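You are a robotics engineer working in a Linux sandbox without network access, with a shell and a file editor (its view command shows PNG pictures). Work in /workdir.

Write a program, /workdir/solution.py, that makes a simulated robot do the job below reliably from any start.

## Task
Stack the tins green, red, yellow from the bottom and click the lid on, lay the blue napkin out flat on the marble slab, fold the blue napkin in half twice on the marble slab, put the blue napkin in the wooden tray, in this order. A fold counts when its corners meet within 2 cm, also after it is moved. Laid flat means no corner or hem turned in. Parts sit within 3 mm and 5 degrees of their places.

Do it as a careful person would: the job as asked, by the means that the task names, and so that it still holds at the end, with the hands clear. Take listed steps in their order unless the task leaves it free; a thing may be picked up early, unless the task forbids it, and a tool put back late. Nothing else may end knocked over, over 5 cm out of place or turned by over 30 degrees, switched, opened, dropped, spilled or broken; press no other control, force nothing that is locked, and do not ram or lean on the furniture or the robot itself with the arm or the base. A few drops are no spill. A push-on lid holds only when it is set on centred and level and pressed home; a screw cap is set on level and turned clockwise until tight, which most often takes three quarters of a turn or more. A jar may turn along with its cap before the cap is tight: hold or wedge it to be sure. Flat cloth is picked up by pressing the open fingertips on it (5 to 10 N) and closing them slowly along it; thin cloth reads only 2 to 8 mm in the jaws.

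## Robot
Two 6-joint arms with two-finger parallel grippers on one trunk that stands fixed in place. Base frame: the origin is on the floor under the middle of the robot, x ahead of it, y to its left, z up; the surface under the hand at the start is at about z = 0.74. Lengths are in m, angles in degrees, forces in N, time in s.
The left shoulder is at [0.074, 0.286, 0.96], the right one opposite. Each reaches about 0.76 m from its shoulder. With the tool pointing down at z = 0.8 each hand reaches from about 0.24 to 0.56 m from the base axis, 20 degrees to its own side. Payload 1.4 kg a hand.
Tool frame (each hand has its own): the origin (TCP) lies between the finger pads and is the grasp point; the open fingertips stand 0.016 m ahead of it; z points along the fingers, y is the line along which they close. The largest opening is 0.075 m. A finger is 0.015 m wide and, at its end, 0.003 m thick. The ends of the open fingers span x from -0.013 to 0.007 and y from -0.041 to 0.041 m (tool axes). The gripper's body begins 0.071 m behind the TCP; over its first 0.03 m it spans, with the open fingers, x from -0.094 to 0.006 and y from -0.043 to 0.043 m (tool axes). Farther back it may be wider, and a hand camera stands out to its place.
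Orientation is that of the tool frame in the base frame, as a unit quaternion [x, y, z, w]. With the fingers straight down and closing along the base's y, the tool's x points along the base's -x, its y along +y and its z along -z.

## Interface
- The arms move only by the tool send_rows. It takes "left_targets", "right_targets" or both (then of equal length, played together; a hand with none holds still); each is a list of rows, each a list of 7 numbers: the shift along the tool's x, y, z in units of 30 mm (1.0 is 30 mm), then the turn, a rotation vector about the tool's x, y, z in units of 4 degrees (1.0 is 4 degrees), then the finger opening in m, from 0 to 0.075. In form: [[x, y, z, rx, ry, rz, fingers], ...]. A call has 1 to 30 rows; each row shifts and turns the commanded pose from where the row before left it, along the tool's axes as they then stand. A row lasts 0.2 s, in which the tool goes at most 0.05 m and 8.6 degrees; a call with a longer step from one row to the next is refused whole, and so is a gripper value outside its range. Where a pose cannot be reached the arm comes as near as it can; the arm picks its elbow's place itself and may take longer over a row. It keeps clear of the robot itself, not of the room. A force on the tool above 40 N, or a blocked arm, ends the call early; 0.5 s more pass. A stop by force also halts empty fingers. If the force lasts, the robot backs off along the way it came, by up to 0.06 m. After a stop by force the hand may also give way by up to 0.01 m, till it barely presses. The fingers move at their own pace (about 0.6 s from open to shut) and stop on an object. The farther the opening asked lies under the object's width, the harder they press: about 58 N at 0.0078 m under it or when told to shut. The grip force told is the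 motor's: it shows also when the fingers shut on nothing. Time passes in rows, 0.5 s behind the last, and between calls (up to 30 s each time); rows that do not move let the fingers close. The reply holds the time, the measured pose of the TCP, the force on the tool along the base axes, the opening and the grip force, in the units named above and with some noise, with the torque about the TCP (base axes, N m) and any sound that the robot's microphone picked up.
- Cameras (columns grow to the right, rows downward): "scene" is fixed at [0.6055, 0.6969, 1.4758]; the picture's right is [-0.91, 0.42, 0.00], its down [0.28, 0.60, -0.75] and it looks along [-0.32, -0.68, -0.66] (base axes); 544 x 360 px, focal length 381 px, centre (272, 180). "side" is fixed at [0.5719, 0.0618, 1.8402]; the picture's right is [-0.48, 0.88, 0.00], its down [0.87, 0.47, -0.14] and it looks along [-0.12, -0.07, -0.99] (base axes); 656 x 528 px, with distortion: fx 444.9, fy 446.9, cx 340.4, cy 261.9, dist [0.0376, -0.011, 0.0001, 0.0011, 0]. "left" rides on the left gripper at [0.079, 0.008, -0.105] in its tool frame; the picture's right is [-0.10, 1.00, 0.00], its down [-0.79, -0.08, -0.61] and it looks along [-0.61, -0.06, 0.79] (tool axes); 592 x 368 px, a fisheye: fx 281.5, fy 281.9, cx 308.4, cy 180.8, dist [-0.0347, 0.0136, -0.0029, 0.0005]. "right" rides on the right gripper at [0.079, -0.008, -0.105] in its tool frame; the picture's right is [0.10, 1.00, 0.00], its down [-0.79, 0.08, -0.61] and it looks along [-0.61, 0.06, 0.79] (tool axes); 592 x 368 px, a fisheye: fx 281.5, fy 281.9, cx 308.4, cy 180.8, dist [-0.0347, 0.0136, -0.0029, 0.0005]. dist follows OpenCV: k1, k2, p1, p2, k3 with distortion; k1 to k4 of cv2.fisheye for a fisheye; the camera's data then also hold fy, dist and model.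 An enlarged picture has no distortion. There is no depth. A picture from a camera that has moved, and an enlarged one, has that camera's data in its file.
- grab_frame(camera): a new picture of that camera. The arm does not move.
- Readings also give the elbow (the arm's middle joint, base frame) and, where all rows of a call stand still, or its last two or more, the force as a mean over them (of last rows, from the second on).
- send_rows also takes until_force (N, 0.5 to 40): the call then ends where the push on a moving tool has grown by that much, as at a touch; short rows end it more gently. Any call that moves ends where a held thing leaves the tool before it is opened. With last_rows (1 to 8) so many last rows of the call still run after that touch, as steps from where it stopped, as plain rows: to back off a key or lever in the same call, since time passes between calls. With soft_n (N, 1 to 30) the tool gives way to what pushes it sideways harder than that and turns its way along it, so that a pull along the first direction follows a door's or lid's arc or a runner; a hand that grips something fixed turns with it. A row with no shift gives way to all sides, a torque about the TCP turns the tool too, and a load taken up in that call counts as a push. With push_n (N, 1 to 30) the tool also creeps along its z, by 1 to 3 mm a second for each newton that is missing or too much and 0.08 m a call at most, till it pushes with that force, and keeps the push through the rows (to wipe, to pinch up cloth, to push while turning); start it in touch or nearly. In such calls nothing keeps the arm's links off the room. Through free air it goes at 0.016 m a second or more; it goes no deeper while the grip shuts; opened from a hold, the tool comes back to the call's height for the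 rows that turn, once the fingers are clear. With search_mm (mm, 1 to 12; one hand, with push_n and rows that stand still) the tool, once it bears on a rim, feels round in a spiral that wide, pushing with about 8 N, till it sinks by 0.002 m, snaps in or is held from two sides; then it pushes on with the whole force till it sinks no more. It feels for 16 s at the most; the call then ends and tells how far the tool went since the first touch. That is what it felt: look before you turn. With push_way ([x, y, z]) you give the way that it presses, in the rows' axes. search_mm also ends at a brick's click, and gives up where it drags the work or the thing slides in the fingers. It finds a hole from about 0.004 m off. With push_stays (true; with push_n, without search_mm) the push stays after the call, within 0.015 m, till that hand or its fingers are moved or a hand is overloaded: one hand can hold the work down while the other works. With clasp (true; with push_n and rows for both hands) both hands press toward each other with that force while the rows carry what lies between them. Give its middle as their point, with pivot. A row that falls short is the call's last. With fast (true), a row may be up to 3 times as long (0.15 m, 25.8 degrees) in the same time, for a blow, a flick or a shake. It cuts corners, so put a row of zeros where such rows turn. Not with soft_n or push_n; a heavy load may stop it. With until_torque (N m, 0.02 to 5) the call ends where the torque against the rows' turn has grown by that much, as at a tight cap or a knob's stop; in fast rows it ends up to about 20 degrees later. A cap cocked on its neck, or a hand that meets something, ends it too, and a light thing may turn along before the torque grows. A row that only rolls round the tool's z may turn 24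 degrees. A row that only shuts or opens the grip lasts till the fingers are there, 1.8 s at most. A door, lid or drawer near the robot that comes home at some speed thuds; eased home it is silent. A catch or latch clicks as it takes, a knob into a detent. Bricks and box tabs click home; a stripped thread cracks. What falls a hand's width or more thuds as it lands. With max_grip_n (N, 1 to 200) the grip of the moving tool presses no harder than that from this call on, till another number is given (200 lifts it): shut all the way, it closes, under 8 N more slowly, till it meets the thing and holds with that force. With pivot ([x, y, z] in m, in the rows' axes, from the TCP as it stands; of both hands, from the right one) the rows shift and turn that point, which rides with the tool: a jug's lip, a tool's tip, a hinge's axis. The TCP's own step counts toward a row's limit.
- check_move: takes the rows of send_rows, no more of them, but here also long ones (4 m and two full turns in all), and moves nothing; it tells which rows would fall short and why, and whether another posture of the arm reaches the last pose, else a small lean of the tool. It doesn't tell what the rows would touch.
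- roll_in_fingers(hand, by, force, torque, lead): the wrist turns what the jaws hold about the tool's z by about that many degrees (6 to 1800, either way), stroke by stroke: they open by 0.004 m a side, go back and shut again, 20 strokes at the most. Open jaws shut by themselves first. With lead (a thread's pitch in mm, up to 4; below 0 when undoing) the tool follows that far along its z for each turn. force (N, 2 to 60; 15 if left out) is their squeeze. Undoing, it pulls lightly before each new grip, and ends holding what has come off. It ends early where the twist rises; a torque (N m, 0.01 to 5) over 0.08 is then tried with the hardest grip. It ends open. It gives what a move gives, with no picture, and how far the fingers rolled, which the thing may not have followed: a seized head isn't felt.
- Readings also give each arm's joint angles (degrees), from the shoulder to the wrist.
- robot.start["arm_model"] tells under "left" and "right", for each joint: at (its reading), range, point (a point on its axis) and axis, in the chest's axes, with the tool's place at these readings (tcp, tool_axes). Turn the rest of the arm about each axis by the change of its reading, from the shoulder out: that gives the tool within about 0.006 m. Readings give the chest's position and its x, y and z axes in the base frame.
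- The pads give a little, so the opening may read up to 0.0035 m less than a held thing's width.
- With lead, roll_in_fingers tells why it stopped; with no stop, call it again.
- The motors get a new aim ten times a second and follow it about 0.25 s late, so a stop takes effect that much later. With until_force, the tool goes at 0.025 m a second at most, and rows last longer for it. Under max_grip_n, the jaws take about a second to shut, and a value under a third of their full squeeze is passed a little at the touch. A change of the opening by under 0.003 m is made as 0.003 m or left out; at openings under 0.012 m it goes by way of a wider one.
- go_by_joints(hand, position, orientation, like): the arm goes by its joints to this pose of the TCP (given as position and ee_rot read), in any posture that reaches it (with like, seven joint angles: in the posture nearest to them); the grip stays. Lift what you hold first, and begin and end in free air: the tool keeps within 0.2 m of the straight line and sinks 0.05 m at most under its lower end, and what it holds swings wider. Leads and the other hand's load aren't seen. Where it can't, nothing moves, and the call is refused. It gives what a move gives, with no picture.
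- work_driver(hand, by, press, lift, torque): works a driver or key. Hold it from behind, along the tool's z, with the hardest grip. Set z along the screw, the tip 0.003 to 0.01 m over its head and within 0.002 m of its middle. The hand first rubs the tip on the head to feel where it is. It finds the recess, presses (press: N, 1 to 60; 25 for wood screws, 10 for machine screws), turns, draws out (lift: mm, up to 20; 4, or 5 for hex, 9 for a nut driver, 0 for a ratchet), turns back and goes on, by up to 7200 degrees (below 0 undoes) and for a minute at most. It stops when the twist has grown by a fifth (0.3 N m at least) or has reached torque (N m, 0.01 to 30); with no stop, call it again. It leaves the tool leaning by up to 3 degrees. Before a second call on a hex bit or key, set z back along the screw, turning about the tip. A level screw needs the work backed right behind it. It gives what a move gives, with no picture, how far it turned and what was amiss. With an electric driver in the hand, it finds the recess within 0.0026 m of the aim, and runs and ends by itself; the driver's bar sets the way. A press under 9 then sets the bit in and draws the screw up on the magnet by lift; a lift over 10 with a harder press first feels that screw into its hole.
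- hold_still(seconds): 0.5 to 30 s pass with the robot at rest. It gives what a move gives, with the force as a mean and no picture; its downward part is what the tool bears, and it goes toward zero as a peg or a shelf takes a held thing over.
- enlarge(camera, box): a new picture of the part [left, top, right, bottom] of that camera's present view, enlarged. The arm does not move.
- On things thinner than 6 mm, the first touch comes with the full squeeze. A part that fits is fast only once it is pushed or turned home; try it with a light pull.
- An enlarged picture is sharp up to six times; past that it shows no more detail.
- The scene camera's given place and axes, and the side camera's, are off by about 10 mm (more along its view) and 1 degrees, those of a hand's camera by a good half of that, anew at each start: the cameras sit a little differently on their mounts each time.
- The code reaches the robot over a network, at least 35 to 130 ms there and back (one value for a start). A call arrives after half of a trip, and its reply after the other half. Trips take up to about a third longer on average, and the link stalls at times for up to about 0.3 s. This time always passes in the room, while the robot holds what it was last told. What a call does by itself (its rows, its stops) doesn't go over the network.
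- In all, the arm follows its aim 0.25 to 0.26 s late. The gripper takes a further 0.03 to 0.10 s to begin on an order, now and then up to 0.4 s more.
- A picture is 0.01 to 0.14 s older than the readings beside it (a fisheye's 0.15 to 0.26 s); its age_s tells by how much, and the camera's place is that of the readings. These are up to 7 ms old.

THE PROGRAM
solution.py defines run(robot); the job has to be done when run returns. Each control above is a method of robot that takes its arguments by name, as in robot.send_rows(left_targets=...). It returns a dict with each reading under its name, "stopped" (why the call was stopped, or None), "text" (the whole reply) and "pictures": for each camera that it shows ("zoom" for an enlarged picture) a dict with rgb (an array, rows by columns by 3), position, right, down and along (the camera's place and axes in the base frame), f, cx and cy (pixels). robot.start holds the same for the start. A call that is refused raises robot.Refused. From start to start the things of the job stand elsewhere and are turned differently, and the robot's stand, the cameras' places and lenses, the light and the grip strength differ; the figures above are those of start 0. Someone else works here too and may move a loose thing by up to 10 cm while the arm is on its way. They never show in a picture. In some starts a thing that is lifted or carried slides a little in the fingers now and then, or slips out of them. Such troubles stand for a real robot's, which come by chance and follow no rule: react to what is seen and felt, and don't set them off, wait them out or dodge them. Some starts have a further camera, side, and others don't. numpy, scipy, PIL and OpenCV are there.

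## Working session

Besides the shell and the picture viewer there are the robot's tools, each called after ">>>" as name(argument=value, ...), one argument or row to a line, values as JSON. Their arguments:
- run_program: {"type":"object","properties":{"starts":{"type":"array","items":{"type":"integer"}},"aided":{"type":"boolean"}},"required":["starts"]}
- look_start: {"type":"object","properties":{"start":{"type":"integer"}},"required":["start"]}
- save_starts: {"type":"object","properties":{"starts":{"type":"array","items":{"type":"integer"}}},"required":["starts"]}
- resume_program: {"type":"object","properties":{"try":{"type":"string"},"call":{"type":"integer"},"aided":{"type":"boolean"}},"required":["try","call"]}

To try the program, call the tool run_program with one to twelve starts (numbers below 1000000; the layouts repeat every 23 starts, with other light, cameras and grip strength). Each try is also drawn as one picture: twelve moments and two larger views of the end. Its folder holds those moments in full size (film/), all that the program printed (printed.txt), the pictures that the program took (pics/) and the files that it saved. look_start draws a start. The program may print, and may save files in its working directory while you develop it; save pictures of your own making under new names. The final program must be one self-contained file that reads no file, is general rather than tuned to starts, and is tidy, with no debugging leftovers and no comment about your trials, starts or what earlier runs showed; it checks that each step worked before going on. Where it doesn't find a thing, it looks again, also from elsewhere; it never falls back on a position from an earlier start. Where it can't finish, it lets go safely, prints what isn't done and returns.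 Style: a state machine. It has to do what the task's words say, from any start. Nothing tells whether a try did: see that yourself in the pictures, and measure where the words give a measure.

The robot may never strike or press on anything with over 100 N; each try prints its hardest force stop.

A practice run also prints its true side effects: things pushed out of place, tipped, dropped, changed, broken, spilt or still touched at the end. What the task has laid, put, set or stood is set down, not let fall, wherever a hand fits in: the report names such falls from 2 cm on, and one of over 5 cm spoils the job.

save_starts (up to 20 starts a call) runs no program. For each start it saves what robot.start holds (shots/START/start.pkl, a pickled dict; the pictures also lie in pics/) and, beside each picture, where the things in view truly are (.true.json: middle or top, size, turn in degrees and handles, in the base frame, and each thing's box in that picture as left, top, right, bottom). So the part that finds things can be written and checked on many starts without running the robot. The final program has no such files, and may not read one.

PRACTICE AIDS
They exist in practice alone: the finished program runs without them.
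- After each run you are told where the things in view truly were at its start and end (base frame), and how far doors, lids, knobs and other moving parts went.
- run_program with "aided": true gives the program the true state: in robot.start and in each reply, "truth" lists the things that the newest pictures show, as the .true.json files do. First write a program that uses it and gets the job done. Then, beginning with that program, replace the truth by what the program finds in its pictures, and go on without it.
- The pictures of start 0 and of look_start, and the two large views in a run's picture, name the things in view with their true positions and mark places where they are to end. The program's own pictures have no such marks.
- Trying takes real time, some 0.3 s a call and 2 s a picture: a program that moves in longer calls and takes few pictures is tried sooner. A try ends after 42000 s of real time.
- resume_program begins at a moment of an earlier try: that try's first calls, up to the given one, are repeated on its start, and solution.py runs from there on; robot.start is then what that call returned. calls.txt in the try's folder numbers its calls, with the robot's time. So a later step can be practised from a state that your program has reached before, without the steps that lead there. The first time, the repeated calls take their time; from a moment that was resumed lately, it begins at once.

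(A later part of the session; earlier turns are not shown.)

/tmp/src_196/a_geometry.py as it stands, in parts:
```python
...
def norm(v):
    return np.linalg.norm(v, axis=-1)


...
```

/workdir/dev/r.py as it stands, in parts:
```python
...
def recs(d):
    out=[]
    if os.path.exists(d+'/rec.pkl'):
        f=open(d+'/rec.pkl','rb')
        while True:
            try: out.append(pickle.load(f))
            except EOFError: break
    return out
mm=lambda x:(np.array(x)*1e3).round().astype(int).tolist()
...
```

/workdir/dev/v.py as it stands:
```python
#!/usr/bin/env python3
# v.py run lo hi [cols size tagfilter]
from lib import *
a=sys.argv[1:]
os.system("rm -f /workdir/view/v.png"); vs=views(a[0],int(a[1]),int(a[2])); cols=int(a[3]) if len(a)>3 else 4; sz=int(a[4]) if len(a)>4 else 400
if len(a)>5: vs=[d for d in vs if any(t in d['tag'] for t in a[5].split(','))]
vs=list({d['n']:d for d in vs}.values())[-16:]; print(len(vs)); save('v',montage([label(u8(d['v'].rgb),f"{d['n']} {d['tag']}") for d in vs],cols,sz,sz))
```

```bash
cd /workdir && cat src/d_tiffin.py; diff <(sed -n '/^class Tiffin/,/^class Bite/p' runs/155_start62/solution.py) <(sed -n '/^class Tiffin/,/^class Bite/p' solution.py) | head -60
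```

```text
# ---------------------------------------------------------------- handling the tiffin

PARTS = ("green", "red", "yellow", "lid")


class Tiffin:
    """The tins and the lid: where they are, how far the stack has got, and how they are moved."""

    def __init__(self, rig):
        self.rig = rig
        self.places = {}
        self.stack = [PARTS[0]]
        self.carrier, self.load, self.grip, self.origin = None, None, None, None

    @property
    def next(self):
        return (*PARTS, None)[len(self.stack)]

    @staticmethod
    def own_height(name):
        return LID_HEIGHT if name == "lid" else RIM_HEIGHT

    def resting(self, name, spot):
        """Where a part's rim is if the part, or the stack that it tops, stands at a spot."""
        tiers = self.stack.index(name) if name in self.stack else 0
        return self.rig.on_surface(spot) + (self.own_height(name) + tiers * TIN_PITCH) * UP

    def seat(self, name):
        """Where the rim of the next part belongs."""
        return self.places[self.stack[-1]] + (LID_PITCH if name == "lid" else TIN_PITCH) * UP

    def record(self, name, place):
        self.places[name] = place
        self.rig.posts[name] = (place + 0.004 * UP, LID_RADIUS)
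        if name == "lid":
            self.rig.posts["knob"] = (place + KNOB_HEIGHT * UP, 0.013)

    def forget(self, name):
        self.places.pop(name, None)
        for post in (name, "knob") if name == "lid" else (name,):
            self.rig.posts.pop(post, None)

    # ------------------------------------------------------------ finding

    def spot(self, view, name, around):
        """Looks for a part in a view and records where it is."""
        guesses = [self.resting(name, place) for place in part_candidates(view, name, self.resting(name, around))]
        fits = [fit_part(view, name, pose(np.eye(3), guess), 0.016, (0.002, 0.02)) for guess in guesses]
        if name == self.next and self.stack[-1] in self.places:
            fits.append(fit_tilted(view, name, pose(np.eye(3), self.seat(name)), 0.016, (0.002, 0.02)))
        fits = [(rim, found) for rim, found in fits if found > 0.4 and is_part(view, name, rim)]
        if fits:
            self.record(name, max(fits, key=lambda fit: fit[1])[0][:3, 3])
        return bool(fits)

    def survey(self):
        """Finds the top of the stack and the loose parts: where they were last seen, then all round the slab."""
        rig, missing = self.rig, list(PARTS[len(self.stack) - 1:])
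        zones = [(name, self.places[name]) for name in missing if name in self.places]
        zones += [(None, rig.slab.centre + [x, y, 0]) for x, far in ((-0.1, 0.3), (-0.05, 0.15), (-0.1, 0.42), (0.03, 0.33))
                  for y in (far, -far)]
        for sought, zone in zones:
            if missing and sought in missing + [None]:
                arm = rig.nearer(zone)
                rig.rest(rig.other(arm))
                view = rig.go_look(arm, disc(zone, 0.19), steepness=0.8)
                missing = [name for name in missing if not self.spot(view, name, zone)]
                if self.next not in missing and self.stack[-1] in missing and self.is_on_stack(self.next):
                    missing.remove(self.stack[-1])
        if missing:
            raise Setback("not in sight: " + ", ".join(missing))

    def is_on_stack(self, name):
        return self.stack[-1] in self.places and norm(self.places[name] - self.seat(name)) < 0.025

    def refind(self, arm, name):
        """Measures a part from close by, where it is expected; returns the frame of its rim."""
        view = self.rig.look(arm, ring(self.places[name], 0.075))
        rim, found = fit_tilted(view, name, pose(np.eye(3), self.places[name]), 0.02, (0.004, 0.06))
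        if found < 0.35 or not is_part(view, name, rim):
            raise Setback(f"the {name} part is not where it was")
        self.record(name, rim[:3, 3])
        return rim

    # ------------------------------------------------------------ planning

    def holds(self, arm, name, grip, place, opening=0.04):
        """Hand poses all round a part's axis that hold it at a place, and their costs."""
        yaws = np.radians(np.arange(-100, 101, 10))
        poses = pose(yawed(arm.outward(place) + yaws), place) @ inverse(grip)
        own = [post for post, (top, _) in self.rig.posts.items() if post == name or norm(level(top - place)) < 0.03]
        costs = sum(self.rig.strain(arm, shifted(poses, lift * UP), opening, own) for lift in (0, 0.045))
        return poses, costs + 0.3 * yaws ** 2

    def best_hold(self, arm, name, grip, place):
        poses, costs = self.holds(arm, name, grip, place)
        return poses[costs.argmin()], costs.min()

    def best_grip(self, arm, name, start, goal):
        """The part's pose in the hand that suits both ends of a way best, and its cost."""
        bites = [[0, 0, KNOB_HEIGHT - 0.012]] if name == "lid" else [[0, side * RIM_RADIUS, -0.014] for side in (-1, 1)]
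        options = []
        for bite, tilt in itertools.product(bites, np.radians([-20, -10, 0, 10, 20, 30])):
            grip = shifted(inverse(hand_pose(bite, 0.0, tilt)), [-0.003, 0, 0])
            cost = sum(self.best_hold(arm, name, grip, place)[1] for place in (start, goal))
            options.append((grip, cost + 2 * (tilt - 0.17) ** 2))
        return min(options, key=lambda option: option[1])

    def plan(self, name):
        """The arm, grip and goal for a part's next trip: onto the stack, or to where the other arm can take over."""
        rig, start, seat = self.rig, self.places[name], self.seat(name)
        builder = rig.nearer(seat)
        for arm in rig.arms:
            rig.rest(arm)
        grip, cost = self.best_grip(builder, name, start, seat)
        trips = [(cost - 1.5, builder, grip, seat)]
        if cost > 1.5:
            helper = rig.other(builder)
            spots = [self.resting(name, spot) for spot in Plan([0.35, 0, 0], 0.12, 0.02).points.reshape(-1, 3)]
            spots += list(Plan(self.resting(name, rig.slab.centre), 0.12, 0.04).points.reshape(-1, 3))
            spots = [spot for spot in spots if rig.slab.beyond(spot) < -0.06 and self.is_free(name, spot, 0.12)]
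            for spot in sorted(spots, key=lambda spot: max(arm.distance(spot) for arm in rig.arms))[:12:4]:
                grip, cost = self.best_grip(helper, name, start, spot)
                trips.append((cost + self.best_grip(builder, name, spot, seat)[1], helper, grip, spot))
        cost, *trip = min(trips, key=lambda trip: trip[0])
        if np.isinf(cost):
            raise Setback(f"the {name} part is out of reach")
        return trip

    def is_free(self, name, spot, room):
        return all(norm(level(spot - place)) > room for other, place in self.places.items() if other != name)

    # ------------------------------------------------------------ moving a part

    def pick_up(self, arm, name, grip):
        rig = self.rig
        hold = self.best_hold(arm, name, grip, self.places[name])[0]
        rig.travel(arm, shifted(hold, 0.06 * UP), 0.046 if name == "lid" else 0.03)
        upright = (hold @ grip)[:3, :3]
        for lift in (0.04, 0.025):
            rig.go(arm, shifted(hold, lift * (hold @ grip)[:3, 2]))
            rim = self.refind(arm, name)
            tilt = norm(rim[:2, 2])
            hold = pose(turn_onto(UP, rim[:3, 2]) @ upright if tilt > 0.07 else upright, rim[:3, 3]) @ inverse(grip)
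        rig.go(arm, hold, 0.012)
        rig.settle({arm: hold}, 0.0012)
        rig.set_jaws({arm: 0.0})
        self.carrier, self.load, self.grip, self.origin = arm, name, grip, self.places[name]
        self.forget(name)
        rig.go(arm, shifted(hold, (0.018 + 0.07 * tilt) * UP), 0.008)
        self.check_grip()

    def check_grip(self):
        """Measures how the carried part sits in the hand; returns the view."""
        arm, name = self.carrier, self.load
        view = self.rig.look(arm, ring(self.held[:3, 3], 0.07))
        rim, found = fit_tilted(view, name, self.held, 0.012, (0.004, 0.12))
        if found < 0.35 or gap(rim, self.held)[0] > 0.015:
            raise Setback(f"the {name} part does not sit in the hand")
        self.grip = inverse(arm.pose) @ rim
        return view

    @property
    def held(self):
        return self.carrier.pose @ self.grip

    def hand_for(self, place, yaw=None):
        """The hand pose that holds the carried part level at a place."""
        return pose(yawed(bearing(self.held[:3, 0]) if yaw is None else yaw), place) @ inverse(self.grip)

    def carry(self, goal):
        """Takes the part to just over a goal, low above whatever it passes."""
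        rig, arm, name = self.rig, self.carrier, self.load
        ends = np.array([self.held[:3, 3], goal])
        way = arm.chain.foot + np.linspace(*arm.distance(ends), 25)[:, None] * heading(np.linspace(*arm.outward(ends), 25))
        floor = np.where(rig.slab.beyond(way) < 0.06, rig.slab.centre[2], rig.table)
        for top, radius in (post for other, post in rig.posts.items() if other != "mast"):
            floor = np.where(norm(level(way - top)) < radius + 0.06, np.maximum(floor, top[2]), floor)
        way[:, 2] = (floor - 1.5 * norm(level(way[:, None] - way))).max(1) + self.own_height(name) + 0.016
        options = self.hand_for(way[:, None], bearing(self.held[:3, 0]) + np.radians(np.arange(-180, 180, 3)))
        route, cost = rig.cheapest_route(arm, options, 0.1 * rig.strain(arm, options, arm.opening), arm.pose)
        if np.isinf(cost):
            raise Setback(f"no free way for the {name} part")
        rig.follow({arm: route}, 0.025)

    def aim_at_stack(self):
        """Brings the carried part over the stack's top, both seen in the same pictures."""
        rig, arm, base = self.rig, self.carrier, self.stack[-1]
        for doubt in (0.015, 0.005):
            rig.settle({arm: self.hand_for(self.seat(self.load) + 0.022 * UP)}, 0.0015)
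            rim, found = fit_part(self.check_grip(), base, pose(np.eye(3), self.places[base]), doubt, (0.001, 0.003))
            if found < 0.16:
                raise Setback("the stack is not where it was")
            self.record(base, rim[:3, 3])

    def lower(self, goal):
        """Lowers the carried part, level and in small checked steps, till it rests at the goal."""
        rig, arm, yaw = self.rig, self.carrier, bearing(self.held[:3, 0])
        rig.settle({arm: self.hand_for(goal + 0.011 * UP, yaw)}, 0.001, 3)
        self.check_grip()
        for lift, tries in ((0.009, 5), (0.006, 3), (0.003, 2), (-0.002, 1)):
            rig.settle({arm: self.hand_for(goal + lift * UP, yaw)}, 0.0008, tries)

    def press_home(self):
        """Presses the part onto the stack: a tin lightly, the lid till it snaps in."""
        rig, arm = self.rig, self.carrier
        relaxed = arm.aim
        rig.press({arm: -4 * UP})
        for _ in range(10):
            if self.load == "lid" and not self.has_snapped() and norm(arm.force) < 33:
                rig.press({arm: -4 * UP})
        rig.swing({arm: relaxed}, 0.015)

    def has_snapped(self):
        return "snap" in self.rig.sounds or "click" in self.rig.sounds

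    def let_go(self):
        rig, arm = self.rig, self.carrier
        self.carrier = None
        rig.set_jaws({arm: arm.opening + 0.024})
        rig.go(arm, shifted(arm.pose, 0.04 * UP), 0.012)

    def put_back(self):
        """Sets a part that is still in the hand down where it came from, or else where it is."""
        if self.carrier is None:
            return
        try:
            if self.carrier.opening > 0.0015:
                try:
                    if norm(level(self.held[:3, 3] - self.origin)) > 0.02:
                        self.carry(self.origin)
                except Setback:
                    self.origin = self.resting(self.load, self.held[:3, 3])
                self.rig.go(self.carrier, self.hand_for(self.origin), 0.008)
        finally:
            self.record(self.load, self.held[:3, 3])
            self.let_go()

    def move_next(self):
        """Takes the next part one trip further, and counts it to the stack if it is then seated there."""
        name = self.next
        arm, grip, goal = self.plan(name)
        onto_stack = np.allclose(goal, self.seat(name))
        if onto_stack and not self.is_on_stack(name):
            self.check_stack(arm)
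        self.pick_up(arm, name, grip)
        self.carry(self.seat(name) if onto_stack else goal)
        if onto_stack:
            self.aim_at_stack()
            goal, self.rig.sounds = self.seat(name), ""
        self.lower(goal)
        if onto_stack:
            self.press_home()
        self.record(name, goal)
        if name == "lid" and onto_stack and self.has_snapped():
            self.stack.append(name)
        self.let_go()
        rim = self.refind(arm, name)
        if name != "lid" and onto_stack and norm(rim[:2, 2]) < 0.04 and rim[2, 3] < goal[2] + 0.004:
            self.stack.append(name)

    def check_stack(self, arm):
        """Measures the stack's top from close by."""
        base = self.stack[-1]
        grip = inverse(hand_pose(0.04 * UP, 0.0, 0.2))
        self.rig.travel(arm, self.best_hold(arm, base, grip, self.places[base])[0])
        self.refind(arm, base)
```

```bash
cd /workdir && for s in 51 62; do echo == $s; grep -v -E "^[0-9:]*$|STATE" runs/155_start$s/log.txt | cut -c1-170 | sed -n 19,42p; done; cd dev; python3 v.py 155_start51 104 140 5 320
```

```text
== 51
[157 188s 195r]   grip red [ -4.2  41.3 -15.2] tilt [0.2 0.3] open 0.0034
[174 202s 212r]   refind red [0.2714 0.4456 0.8283] [-1.8 -5.3]
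[175 204s 213r] PLAN red left [0.2719 0.4456 0.8242]
[179 208s 216r]   refind red [0.2722 0.4452 0.8289] [-1.6 -5.3]
[182 210s 218r]   refind red [0.2727 0.4451 0.8299] [-2. -5.]
[189 215s 226r]   grip red [ -4.3  40.9 -16.6] tilt [-0.4 -4.5] open 0.0034
[193 223s 235r]   grip red [ -4.9  41.5 -15.5] tilt [ 0.3 -0.7] open 0.0034
[196 225s 238r]   grip red [ -4.9  41.5 -15.5] tilt [ 0.4 -0. ] open 0.0034
[196 225s 238r]   aimed (array([ 0.,  2., 58.]), 1) [-0.4  0.3 61.1]
[201 228s 243r]   grip red [ -4.8  41.4 -15.7] tilt [-0.3  0.3] open 0.0034
[218 242s 260r]   refind red [0.2724 0.4457 0.8255] [ 1.2 -0.5]
[219 244s 261r] PLAN yellow left [0.2724 0.4457 0.8655]
[222 247s 264r]   refind red [0.2735 0.4463 0.825 ] [-0.1 -0.7]
[227 251s 268r]   refind yellow [0.2792 0.5753 0.7853] [ 0.1 -0.4]
[230 253s 270r]   refind yellow [0.2793 0.5754 0.7854] [ 0.4 -0.5]
[238 260s 277r]   grip yellow [ -5.2  41.7 -15.4] tilt [1.4 0.5] open 0.0034
[239 264s 281r]   REPLY send_rows stopped in row 15 (left hand): the held thing left the tool; the commanded pose is now the measured one ['heard: thud', 'stopped in row 
[239 264s 281r] SETBACK move_part Setback('the arm was stopped: stopped in row 15 (left hand): the held thing left the tool; the commanded pose is now the measured one') 
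[281 330s 338r] SETBACK find_parts Setback('not in sight: yellow') ['find_parts', 'survey']
[322 392s 391r] SETBACK find_parts Setback('not in sight: yellow') ['find_parts', 'survey']
[362 449s 446r] SETBACK find_parts Setback('not in sight: yellow') ['find_parts', 'survey']
[403 511s 504r] SETBACK find_parts Setback('not in sight: yellow') ['find_parts', 'survey']
[443 575s 563r] SETBACK find_parts Setback('not in sight: yellow') ['find_parts', 'survey']
[484 642s 625r] SETBACK find_parts Setback('not in sight: yellow') ['find_parts', 'survey']
== 62
[173 213s 214r]   refind red [0.3701 0.2453 0.8275] [-5.8 -3.4]
[176 215s 216r]   refind red [0.3708 0.2457 0.8289] [-5.1 -3.2]
[189 226s 227r]   grip red [-1.6 41.8 -7.4] tilt [-24.6  -2.3] open 0.0031
[196 236s 242r]   grip red [-2.4 42.2 -3.9] tilt [-1.6  1.9] open 0.0031
[200 239s 246r]   grip red [-2.4 42.2 -4. ] tilt [-0.   0.1] open 0.0031
[200 239s 246r]   aimed (array([ 0., -1., 62.]), 1) [ 0.6 -0.9 63.2]
[204 242s 250r]   grip red [-2.4 42.1 -4. ] tilt [0.1 0.1] open 0.0031
[215 252s 259r]   refind red [0.3641 0.2489 0.825 ] [ 0.5 -0.2]
[216 254s 261r] PLAN yellow left [0.3641 0.2489 0.865 ]
[219 258s 264r]   refind red [0.3659 0.2489 0.8244] [-0.  -0.2]
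[224 262s 268r]   refind yellow [0.4088 0.3684 0.7848] [0.1 0.1]
[227 264s 270r]   refind yellow [0.4092 0.3685 0.7854] [ 0.  -0.5]
[239 274s 281r]   grip yellow [ -5.7 -42.7 -13.9] tilt [-0.7  2. ] open 0.0036
[248 286s 307r]   grip yellow [ -5.  -41.5 -15.8] tilt [ 0.6 -0.4] open 0.0036
[248 286s 307r] SETBACK move_part Setback('the stack is not where it was') ['move_part', 'move_next', 'aim_at_stack']
[260 308s 331r] PLAN yellow left [0.35   0.2135 0.8625]
[263 312s 335r]   refind red [0.3487 0.2133 0.8249] [-0.1 -0.2]
[268 317s 339r]   refind yellow [0.3989 0.3703 0.7849] [-0.1  0. ]
[271 319s 341r]   refind yellow [0.3987 0.3703 0.7852] [-0.  -0.4]
[282 328s 351r]   grip yellow [ -5.2 -42.8 -13.1] tilt [-1.1  1.5] open 0.0036
[285 335s 366r]   REPLY send_rows None ['heard: thud'] [8.7, 2.9, 0.0, 123.2, 41.8, 93.3, 22.1] [-38.7, -11.7, 0.0, 100.7, 68.8, 90.1, 1.7]
[286 336s 367r]   REPLY send_rows None ['heard: thud'] [8.4, 2.9, 0.0, 122.2, 44.0, 96.7, 22.2] [-38.7, -11.7, 0.0, 100.7, 68.8, 90.1, 1.7]
[290 339s 372r]   grip yellow [ -5.1 -42.6 -13.6] tilt [ 0.5 -0.6] open 0.0034
[290 339s 372r] SETBACK move_part Setback('the stack is not where it was') ['move_part', 'move_next', 'aim_at_stack']
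6
```

View /workdir/view/v.png

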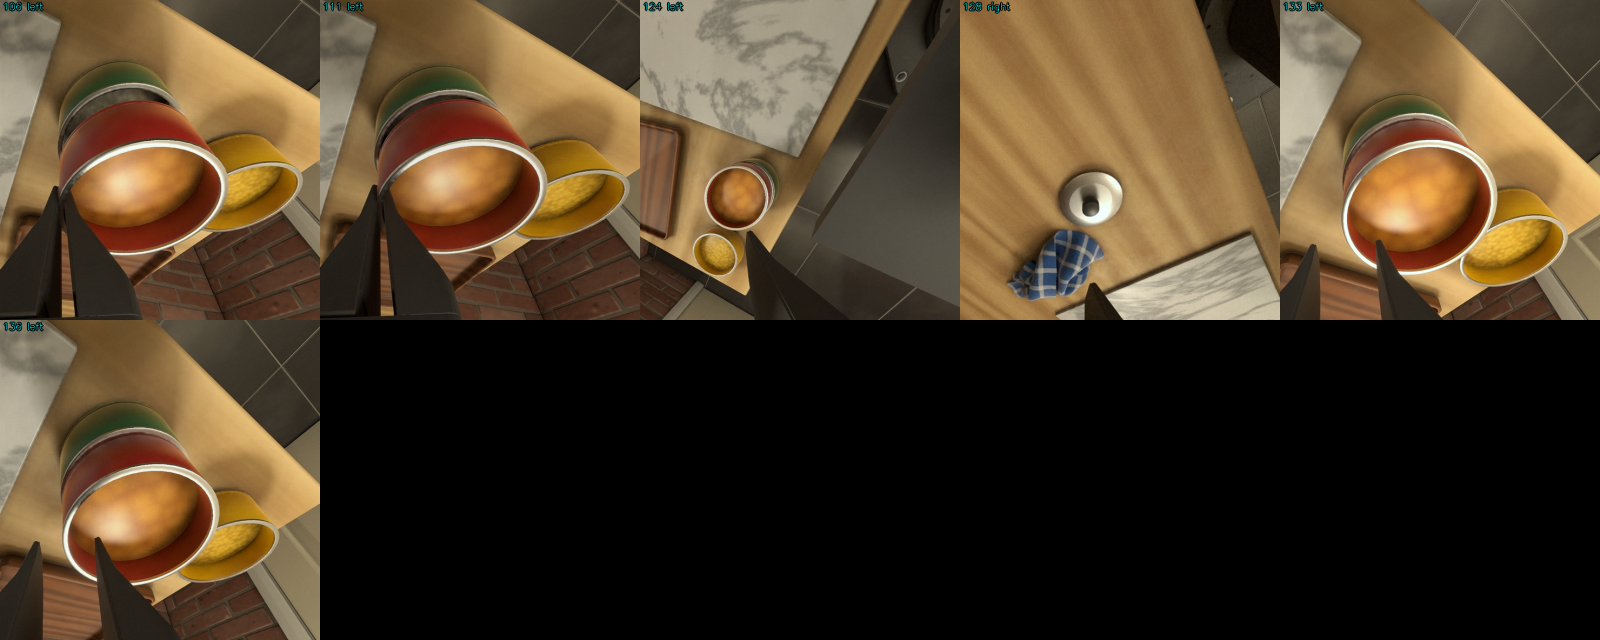

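```bash
cd /workdir/dev; cat n.py | head -30
```

```text
#!/usr/bin/env python3
# n.py RUNGLOB cols size [who filter] [lo hi]
import sys,os; sys.path.insert(0,"/workdir/dev"); os.system("rm -f /workdir/view/v.png")
from lib import *
def recs(run):
    for r in sorted(set(sum([glob.glob(f'/workdir/runs/{a}')+glob.glob(f'/workdir/runs/{a}_*') for a in run.split(',')],[]))):
        for f in sorted(glob.glob(r+'/n/*.pkl')):
            d=pickle.load(open(f,'rb')); d['name']=os.path.basename(r).replace('_start','/'); yield d
def draw(d,size,R=0.23):
    im=cv2.imdecode(d['im'],1); o=d['outline']; c=(o.min(0)+o.max(0))/2; k=size/(2*R); h=(len(im)-1)/2000
    px=lambda p:tuple(((np.array(p)-c)[:2]*k+size/2).round().astype(int).tolist())
    M=np.array([[k/1000,0,(d['centre'][0]-h-c[0])*k+size/2],[0,k/1000,(d['centre'][1]-h-c[1])*k+size/2]])
    im=cv2.warpAffine(cv2.GaussianBlur(im,(0,0),max(0.3,350/k)),M,(size,size))
    if d['true'] is not None:
        for i,p in enumerate(d['true']): cv2.circle(im,px(p),4,[(255,0,0),(255,255,0),(0,255,0),(255,0,255)][i],2)
    for e,i in d['bites']: cv2.line(im,px(e-0.01*i),px(e+0.028*i),(255,60,0),3)
    cv2.line(im,px(d['hem'][0]-0.008*AHEAD),px(d['hem'][1]-0.008*AHEAD),(0,255,0),1)
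    for j,t in enumerate([f"{d['name']} {d['n']}",f"{d['who']} {d['open']}"]):
        for col,w in (((0,0,0),3),((255,255,255),1)): cv2.putText(im,t,(2,[11,size-4][j]),0,0.42,col,w,cv2.LINE_AA)
    return im
if __name__=='__main__':
    a=sys.argv[1:]; ds=[d for d in recs(a[0]) if (len(a)<4 or any(t in d['who'] for t in a[3].split(','))) and (len(a)<6 or int(a[4])<=d['n']<=int(a[5]))]
    print(len(ds)); save('v',montage([draw(d,int(a[2]),float(os.environ.get('R',0.23))) for d in ds],int(a[1])))
class Top:
    def __init__(s,im): s.im=im.astype(np.float32); s.glare=245
    def sample(s,p): return s.im
    def shows(s,p): return s.im.sum(-1)>0
def cloth_of(d):
    im=cv2.imdecode(d['im'],1); return Cloth(Plan(d['centre'],(len(im)-1)/2000,0.001),[Top(im)])
```

```bash
cd /workdir/dev; python3 n.py 155_start63 8 200; grep -E "SETBACK|drawn|release" ../runs/155_start63/log.txt | cut -c1-150 | head -30
```

```text
35
[298 346s 402r]   drawn [('right', 4.3, [18, 2, 2], 'yaw -70 z [ 0.06 -0.07 -1.  ]')]
[305 369s 538r]   drawn [('left', 74.8, [-38, 297, 420], 'yaw 45 z [ 0.25 -0.62 -0.74]')]
[305 369s 538r] SETBACK stretch Setback('the napkin cannot be reached there') ['stretch', 'stretch', '_pn', 'pinch', 'touch']
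[305 369s 538r]   release at [4.2]
[317 393s 594r]   drawn [('right', 1.8, [-20, 11, 1], 'yaw 59 z [-0.05  0.02 -1.  ]')]
[335 431s 815r]   drawn [('left', 1.6, [15, -10, 2], 'yaw -88 z [ 0.06 -0.67 -0.74]')]
[337 442s 889r]   release at [1.6, 1.6]
[357 485s 961r]   release at [0.8, 1.9]
[359 490s 987r]   drawn [('left', 24.8, [8, 12, 62], 'yaw -81 z [ 0.16 -0.67 -0.73]'), ('right', 24.9, [20, -13, 71], 'yaw 56 z [ 0.05 -0.03 -1.  ]')]
[359 490s 987r] SETBACK lay_flat Setback('the cloth did not come up between the fingers') ['lay_flat', 'lay_flat', 'take_near_hem', '_pn', 'pinch']
[373 520s 1044r]   drawn [('left', 1.3, [13, -12, 2], 'yaw 1 z [ 0.68 -0.04 -0.73]'), ('right', 1.8, [15, -5, 2], 'yaw 54 z [ 0.14  0.15 -0.98]')]
[374 529s 1099r] SETBACK lay_flat Setback('the napkin slipped from the fingers') ['lay_flat', 'lay_flat', 'carry', 'check_hold']
[377 538s 1147r]   release at [1.8]
[390 559s 1206r]   drawn [('right', 1.9, [1, 22, 1], 'yaw 5 z [ 0.09  0.07 -0.99]')]
[405 595s 1457r]   drawn [('left', 3.4, [-11, -20, 2], 'yaw -37 z [ 0.36 -0.33 -0.87]')]
[407 607s 1550r]   release at [2.1, 1.9]
[421 632s 1603r]   drawn [('right', 1.9, [20, -8, 3], 'yaw 56 z [ 0.21  0.22 -0.95]')]
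[442 673s 1799r]   drawn [('left', 1.6, [8, -16, 2], 'yaw -103 z [-0.11 -0.59 -0.8 ]')]
[444 685s 1870r]   release at [1.6, 1.9]
[461 713s 1935r]   drawn [('right', 1.8, [7, -23, 3], 'yaw 0 z [ 0.5  -0.04 -0.86]')]
[476 747s 2098r]   drawn [('left', 1.6, [11, -15, 2], 'yaw -36 z [ 0.48 -0.38 -0.79]')]
[478 757s 2159r]   release at [1.6, 1.8]
[495 788s 2238r]   drawn [('right', 3.4, [17, -10, 2], 'yaw 55 z [ 0.26  0.3  -0.92]')]
[513 825s 2426r]   drawn [('left', 6.1, [13, -14, 2], 'yaw -80 z [ 0.13 -0.6  -0.79]')]
[515 836s 2492r]   release at [1.6, 1.8]
[527 860s 2546r]   drawn [('right', 1.8, [19, -5, 1], 'yaw 73 z [ 0.03 -0.01 -1.  ]')]
[541 892s 2756r]   drawn [('left', 3.2, [-13, -18, 2], 'yaw -40 z [ 0.4  -0.42 -0.82]')]
[543 904s 2825r]   release at [1.5, 1.8]
[560 932s 2875r]   drawn [('right', 1.6, [16, -13, 3], 'yaw 43 z [ 0.45  0.36 -0.82]')]
[575 966s 3055r]   drawn [('left', 2.2, [8, -14, 2], 'yaw -82 z [ 0.1 -0.6 -0.8]')]
```

View /workdir/view/v.png

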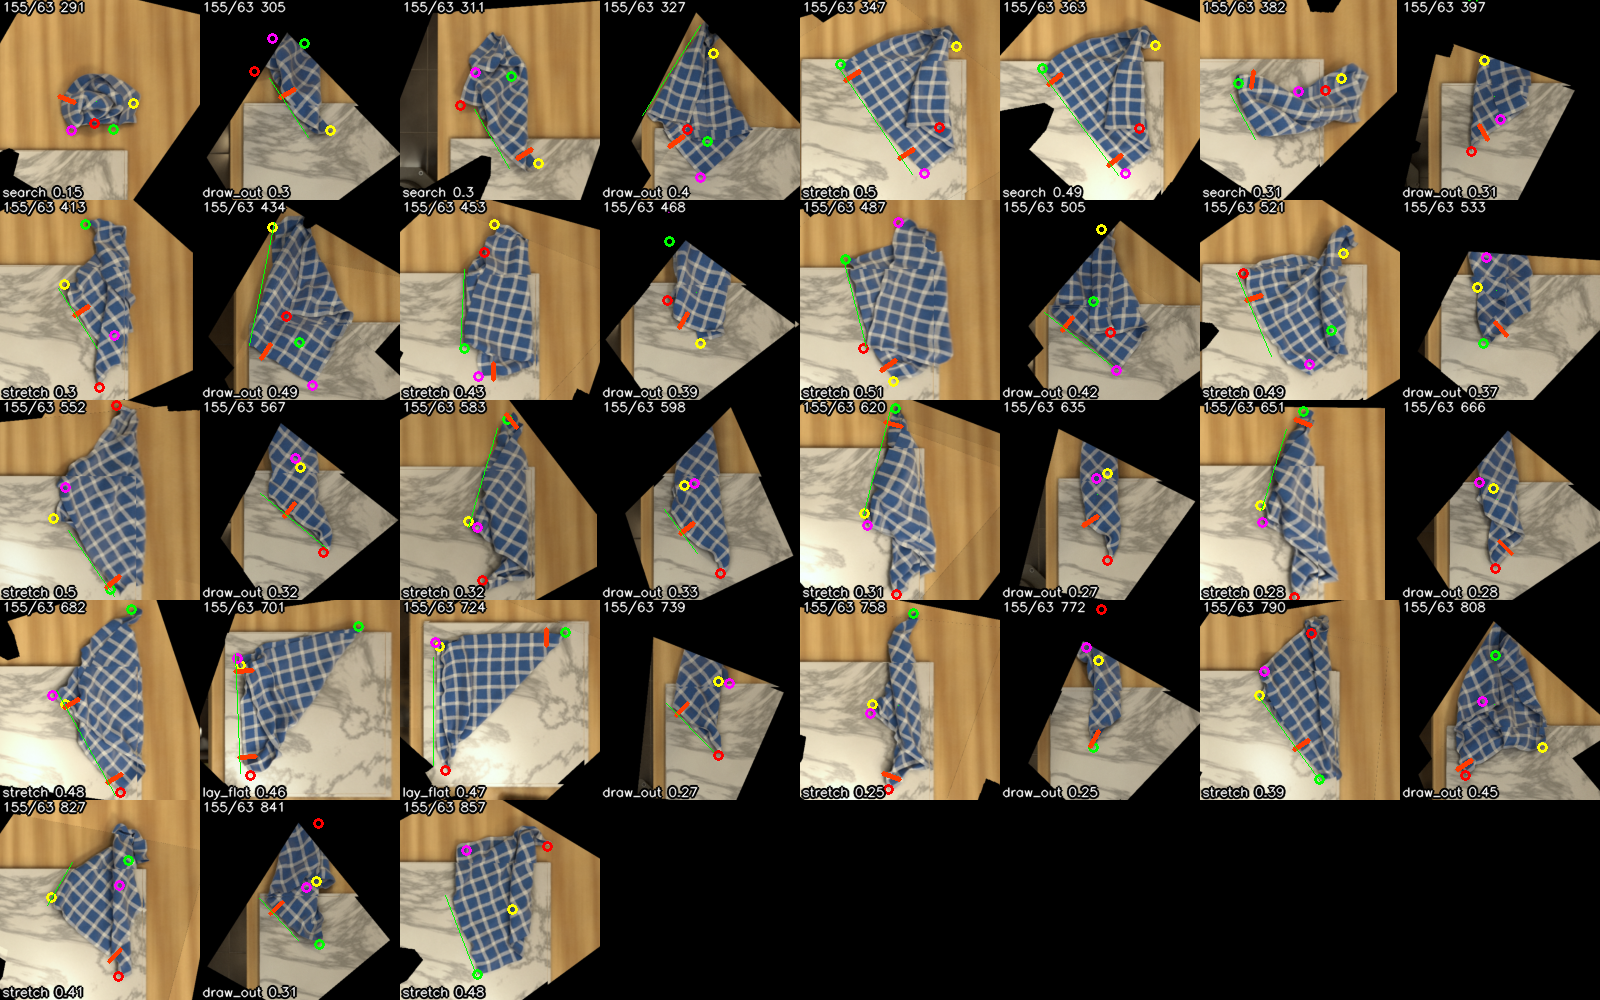

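```bash
cd /workdir/dev; python3 n.py 155_start59,155_start53 10 160 search,draw_out,stretch,lay_flat
```

```text
55
```

View /workdir/view/v.png

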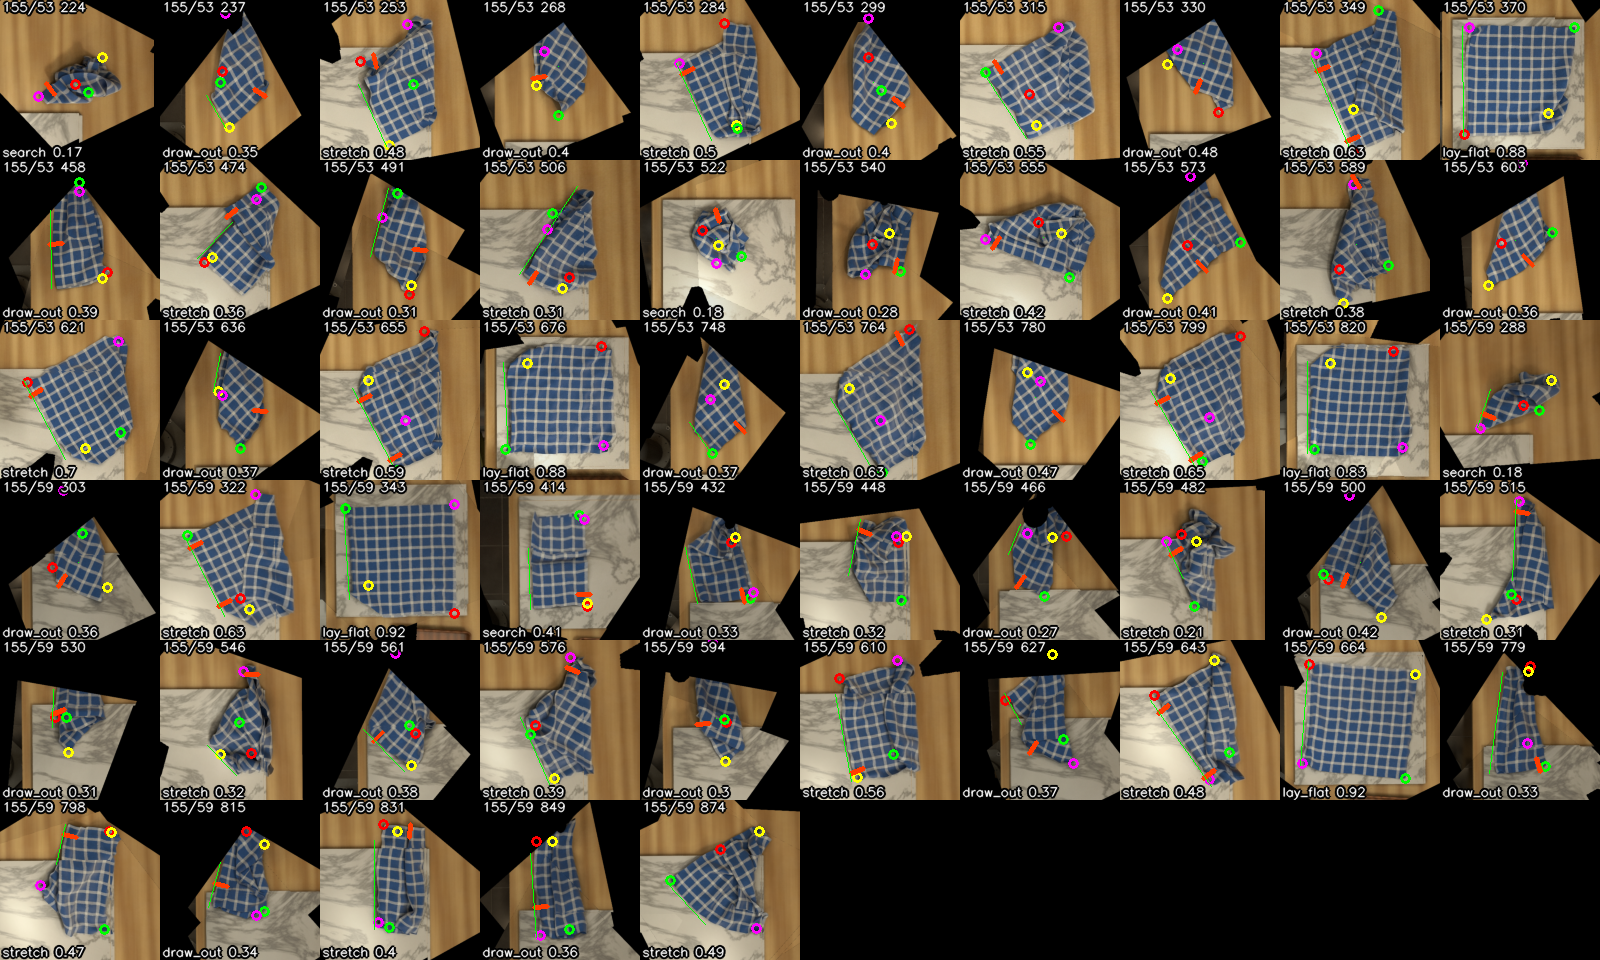

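```bash
cd /workdir/dev; cat ff.py r.py; python3 r.py 155 | cut -c1-200 | head -40
```

```text
# ff.py runs which(1|2) first count : one row per fold attempt
from lib import *
from r import recs,mm
import re
a=sys.argv[1:]; name={'1':'fold_once','2':'fold_twice'}[a[1]]; rows=[]; S=int(os.environ.get('S',310))
for d in sorted(sum([glob.glob(f'/workdir/runs/{x}*') for x in a[0].split(',')],[])):
    R=recs(d); pp={}
    states=[int(l[1:].split()[0]) for l in open(d+'/log.txt') if '] STATE' in l]
    for r in R:
        if r['tag']=='PP': pp=r['pp']
        if r['tag']=='before '+name: rows.append((d,r['n'],min([s for s in states if s>r['n']]+[10**6]),pp))
ims=[]; print(len(rows)); NC=6
def fit(im): f=min(S/im.shape[1],0.8*S/im.shape[0]); return cv2.resize(im,None,fx=f,fy=f,interpolation=cv2.INTER_AREA)
def plan(f,r):
    n=pickle.load(open(f,'rb')); im=cv2.imdecode(n['im'],1); h=im.shape[0]//2
    px=lambda p:tuple(int(v) for v in (np.array(p)-n['centre'])[:2]*1000+h)
    if n['true'] is not None:
        for p,c in zip(n['true'],[(255,0,0),(255,255,0),(0,255,0),(255,0,255)]): cv2.circle(im,px(p),3,c,1)
    x,y=px(n['c']); return cv2.getRectSubPix(im,(2*r,2*r),(x,y))
for d,lo,hi,pp in rows[int(a[2]):int(a[2])+int(a[3])]:
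    num=lambda f:int(os.path.basename(f)[:4]); ns=sorted(glob.glob(d+'/n/*.pkl')); tag=os.path.basename(d).replace('_start','/')
    row=[label(fit(plan([f for f in ns if num(f)<=lo][-1],180)),f'{tag} {lo}')]
    vs=[lv(f) for f in sorted(glob.glob(d+'/v/*.pkl')) if lo<num(f)<=hi+2]
    k=[i for i,v in enumerate(vs) if 'carried' in v['tag']]
    vs=vs[:k[-1]+1]+[v for v in vs if 'scene fold' in v['tag']][:a[1]=='2'] if k else vs
    row+=[label(fit(u8(v['v'].rgb)),f"{v['n']} {v['tag']} "+(f"{v['opening']*1e3:.1f}" if 'opening' in v else '')) for v in vs[:NC-2]]
    row+=[label(fit(plan(f,180 if a[1]=='1' else 130)),' '.join(f'{v:g}' for k,v in pp.items() if k[-1]==a[1])) for f in ns if lo<num(f)][:1]
    ims+=row+[np.zeros((9,9,3),np.uint8)]*(NC-len(row))
save('v',montage(ims,NC,S,int(0.8*S)))
import sys,glob,pickle,os
import numpy as np
from scipy.spatial.distance import cdist
def recs(d):
    out=[]
    if os.path.exists(d+'/rec.pkl'):
        f=open(d+'/rec.pkl','rb')
        while True:
            try: out.append(pickle.load(f))
            except EOFError: break
    return out
mm=lambda x:(np.array(x)*1e3).round().astype(int).tolist()
if __name__=='__main__':
  for d in sorted(sum([glob.glob(f'/workdir/runs/{r}*') for r in sys.argv[1].split(',')],[])):
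    print(os.path.basename(d)); order=None
    for r in recs(d):
        c=r['true']
        if r['tag']=='before fold_once': order=cdist(r['est'],c).argmin(1)
        if order is not None: c=c[order]
        if r['tag']=='find' or (len(sys.argv)>2 and not any(t in r['tag'] for t in sys.argv[2].split(','))): continue
        D=cdist(c,c)
        if D.max()<0.1: print(f"  {r['n']} {r['tag']:18s} max {mm(D.max())}/{mm(cdist(c[:,:2],c[:,:2]).max())}",*[mm(np.r_[(p-c[0])[:2],p[2]-c[:,2].min()]) for p in c[1:]],'top',mm(r['top']-0.75),'est',r.get('r') and mm(r['r']))
        elif r['tag'] in('after fold_once',): print(f"  {r['n']} {r['tag']:18s}",mm(c[1]-c[0]),mm(c[2]-c[3]),'top',mm(r['top']-0.75),'est',mm(r['r']))
155_start46
  539 after fold_once    [-14, -8, 2] [-7, -13, -1] top 14 est 19
  553 carried            max 37/33 [13, -18, 3] [-1, 11, 22] [2, 13, 0] top 193 est None
  556 carried            max 51/51 [-4, -1, 2] [-23, 46, 1] [-15, -2, 0] top 54 est None
  569 after fold_twice   max 53/53 [-4, -2, 2] [-23, 47, 1] [-15, -1, 0] top 26 est 3
  583 pinched            max 55/54 [-8, -2, 12] [-8, 52, 0] [-14, 1, 1] top 27 est None
  997 after fold_once    [12, -38, 10] [2, -7, 1] top 22 est 22
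155_start48
  395 after fold_once    [1, 5, 0] [-17, 12, 9] top 13 est 16
  513 after fold_once    [4, 7, 8] [-10, 9, 3] top 22 est 14
  732 after fold_once    [-8, 21, 11] [-5, 27, 18] top 20 est 21
  855 after fold_once    [-9, -11, 3] [-15, -8, -9] top 24 est 23
  868 carried            max 67/60 [9, -17, 15] [-20, 35, 46] [-23, 29, 17] top 186 est None
  871 carried            max 99/97 [34, -2, 23] [-19, 78, 0] [-44, 14, 0] top 45 est None
  883 after fold_twice   max 99/96 [32, -1, 23] [-20, 79, 0] [-46, 16, 1] top 28 est 19
  887 before line_up     max 99/96 [32, -1, 23] [-20, 79, 0] [-46, 16, 1] top 28 est None
  900 after line_up      max 99/98 [0, 3, 16] [-33, 92, 0] [-65, 31, 0] top 28 est None
  900 before put_away    max 99/98 [0, 3, 16] [-33, 92, 0] [-65, 31, 0] top 28 est None
  927 pinched            max 94/87 [18, 28, 28] [-49, 71, 0] [-2, -3, 18] top 34 est None
155_start50
  372 after fold_once    [-4, -11, 4] [-4, -11, 1] top 22 est 9
  386 carried            max 56/41 [13, -16, 39] [-3, 22, 17] [2, 22, 0] top 188 est None
  389 carried            max 35/33 [12, 5, 11] [-6, -3, 0] [-4, -24, 0] top 47 est None
  397 after fold_twice   max 33/32 [12, 4, 9] [-6, -3, 0] [-4, -24, 0] top 27 est 18
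  411 pinched            max 47/37 [-19, 8, 28] [-5, -5, 1] [-4, -26, 0] top 33 est None
  581 after fold_once    [-6, 0, 13] [-18, 4, -8] top 15 est 19
  761 after fold_once    [-1, 15, 2] [-14, 20, 2] top 13 est 24
155_start51
155_start53
  438 after fold_once    [8, -39, 0] [-12, -12, -13] top 15 est 28
  731 after fold_once    [15, -13, -10] [-23, -18, 8] top 24 est 13
155_start55
  459 after fold_once    [0, 2, 3] [1, 4, 0] top 12 est 9
  473 carried            max 26/21 [3, -14, 7] [2, 7, 23] [-5, 0, 21] top 181 est None
  476 carried            max 28/28 [-5, -17, 0] [-2, 11, 0] [-12, 1, 0] top 36 est None
  494 after fold_twice   max 28/28 [-5, -16, 0] [-2, 12, 0] [-12, 2, 0] top 17 est 7
  506 pinched            max 33/33 [-7, 18, 27] [6, 32, 0] [-5, 21, 0] top 31 est None
  588 after fold_once    [2, 1, 3] [4, -5, 0] top 14 est 10
  602 carried            max 30/16 [0, -12, 28] [-2, 3, 29] [-3, 4, 23] top 181 est None
  605 carried            max 40/40 [1, 26, 17] [14, 37, 0] [5, 29, 2] top 41 est None
```

```bash
cd /workdir/dev; cat > f1.py <<'EOF'
from r import *
for d in sorted(sum([glob.glob(f'/workdir/runs/{r}*') for r in sys.argv[1].split(',')],[])):
    for r in recs(d):
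        c=r['true']
        if r['tag']=='before fold_once':
            order=cdist(r['est'],c).argmin(1); b=c[order]; e=r['est']; top=r['top']; n0=r['n']
        if r['tag']=='after fold_once':
            c=c[order]; sh=lambda q:(np.linalg.norm((q[2]-q[0])[:2])-np.linalg.norm((q[3]-q[1])[:2]))/2**.5
            print(d[-2:],n0,'shear',mm(sh(b)),mm(sh(e)),'z',mm(b[:,2]-0.751),'top',mm(top-0.75),'|',mm(c[1]-c[0]),mm(c[2]-c[3]),'top',mm(r['top']-0.75),'est',mm(r['r']),'sides',mm(np.linalg.norm(np.roll(r['est'],-1,0)-r['est'],axis=1)))
EOF
python3 f1.py 155 | tr -d ,
```

```text
46 505 shear -8 -8 z [1 0 0 0] top 11 | [-14 -8 2] [-7 -13 -1] top 14 est 19 sides [153 323 156 311]
46 964 shear -16 -12 z [0 4 0 4] top 17 | [12 -38 10] [2 -7 1] top 22 est 22 sides [162 310 149 323]
48 362 shear -4 -4 z [-1 -1 7 -1] top 12 | [1 5 0] [-17 12 9] top 13 est 16 sides [158 313 151 321]
48 480 shear 1 -3 z [-1 8 5 -1] top 10 | [4 7 8] [-10 9 3] top 22 est 14 sides [158 316 143 317]
48 696 shear 19 7 z [1 12 5 23] top 25 | [-8 21 11] [-5 27 18] top 20 est 21 sides [150 338 163 314]
48 820 shear -20 -18 z [-1 8 1 -1] top 16 | [-9 -11 3] [-15 -8 -9] top 24 est 23 sides [151 315 146 316]
50 338 shear -15 -17 z [0 2 0 3] top 14 | [-4 -11 4] [-4 -11 1] top 22 est 9 sides [151 327 143 323]
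50 550 shear -8 -9 z [7 12 2 0] top 14 | [-6 0 13] [-18 4 -8] top 15 est 19 sides [153 309 161 320]
50 730 shear 11 4 z [0 5 7 0] top 12 | [-1 15 2] [-14 20 2] top 13 est 24 sides [162 326 155 317]
53 403 shear -16 -15 z [6 -1 -1 -1] top 14 | [8 -39 0] [-12 -12 -13] top 15 est 28 sides [160 311 149 311]
53 700 shear -13 -1 z [-1 -1 7 -1] top 14 | [15 -13 -10] [-23 -18 8] top 24 est 13 sides [146 313 154 313]
55 426 shear 6 7 z [-1 4 -1 -1] top 14 | [0 2 3] [1 4 0] top 12 est 9 sides [153 316 153 320]
55 556 shear -4 -5 z [1 3 -1 1] top 14 | [2 1 3] [4 -5 0] top 14 est 10 sides [143 316 145 317]
55 848 shear 18 9 z [-1 24 -1 2] top 26 | [1 13 11] [-4 9 0] top 23 est 7 sides [154 319 151 312]
56 397 shear 1 -4 z [3 -1 -1 -1] top 15 | [-4 2 2] [-3 3 -1] top 18 est 8 sides [152 312 154 317]
56 590 shear -6 2 z [3 6 12 -1] top 14 | [20 6 -5] [32 0 11] top 27 est 11 sides [140 320 157 311]
56 735 shear 1 1 z [-1 -1 4 -1] top 13 | [15 9 -10] [18 4 -7] top 22 est 15 sides [132 322 150 326]
56 994 shear -8 -14 z [6 14 13 -1] top 16 | [-29 1 16] [16 -7 21] top 22 est 21 sides [160 315 145 319]
57 336 shear 8 -2 z [0 18 1 0] top 19 | [-2 16 19] [0 0 1] top 20 est 9 sides [155 316 158 318]
57 625 shear -15 -11 z [6 0 0 10] top 14 | [-15 -31 -10] [6 -24 0] top 30 est 19 sides [139 328 127 319]
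57 907 shear -18 -9 z [10 8 14 0] top 15 | [2 -4 19] [-9 -13 15] top 20 est 11 sides [157 327 157 317]
59 363 shear -2 -4 z [4 0 0 0] top 8 | [17 9 0] [-1 11 1] top 22 est 11 sides [151 326 158 316]
59 725 shear 6 0 z [6 0 0 0] top 15 | [2 15 3] [-9 22 -12] top 18 est 15 sides [163 320 152 317]
64 496 shear 7 5 z [1 0 0 0] top 16 | [-5 8 1] [20 16 -7] top 18 est 16 sides [156 306 157 317]
64 878 shear -26 -17 z [7 2 16 0] top 17 | [1 -16 -2] [2 -33 18] top 21 est 29 sides [155 329 136 317]
```

```bash
cd /workdir/runs; for d in $(ls -d [01]* | awk -F_ '!s[$1]++' | awk -F_ '$1>=85 && $1<=140'); do echo "$d $(grep -A1 -E 'def fold(_once)?\(' $d/solution.py | grep '"""' | head -1 | cut -c12-150)"; done | uniq -f1; ls -d /tmp/src_* | tr '\n' ' '
```

```text
085_start15 Lays the near hem on the far one; returns the far left and right corners.
086_start15 Takes a hem of so many layers over; it takes a set where it is pinched, so the hands do not linger."""
106_start15 Takes a hem of so many layers over and lays it down."""
140_start15 Lifts the napkin by its middle line and lays the hanging halves out together; returns by how much their corners miss."""
/tmp/src_035 /tmp/src_039 /tmp/src_046 /tmp/src_053 /tmp/src_055 /tmp/src_075 /tmp/src_085 /tmp/src_110 /tmp/src_138 /tmp/src_139 /tmp/src_148 /tmp/src_181 /tmp/src_185 /tmp/src_186 /tmp/src_192 /tmp/src_196 
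```

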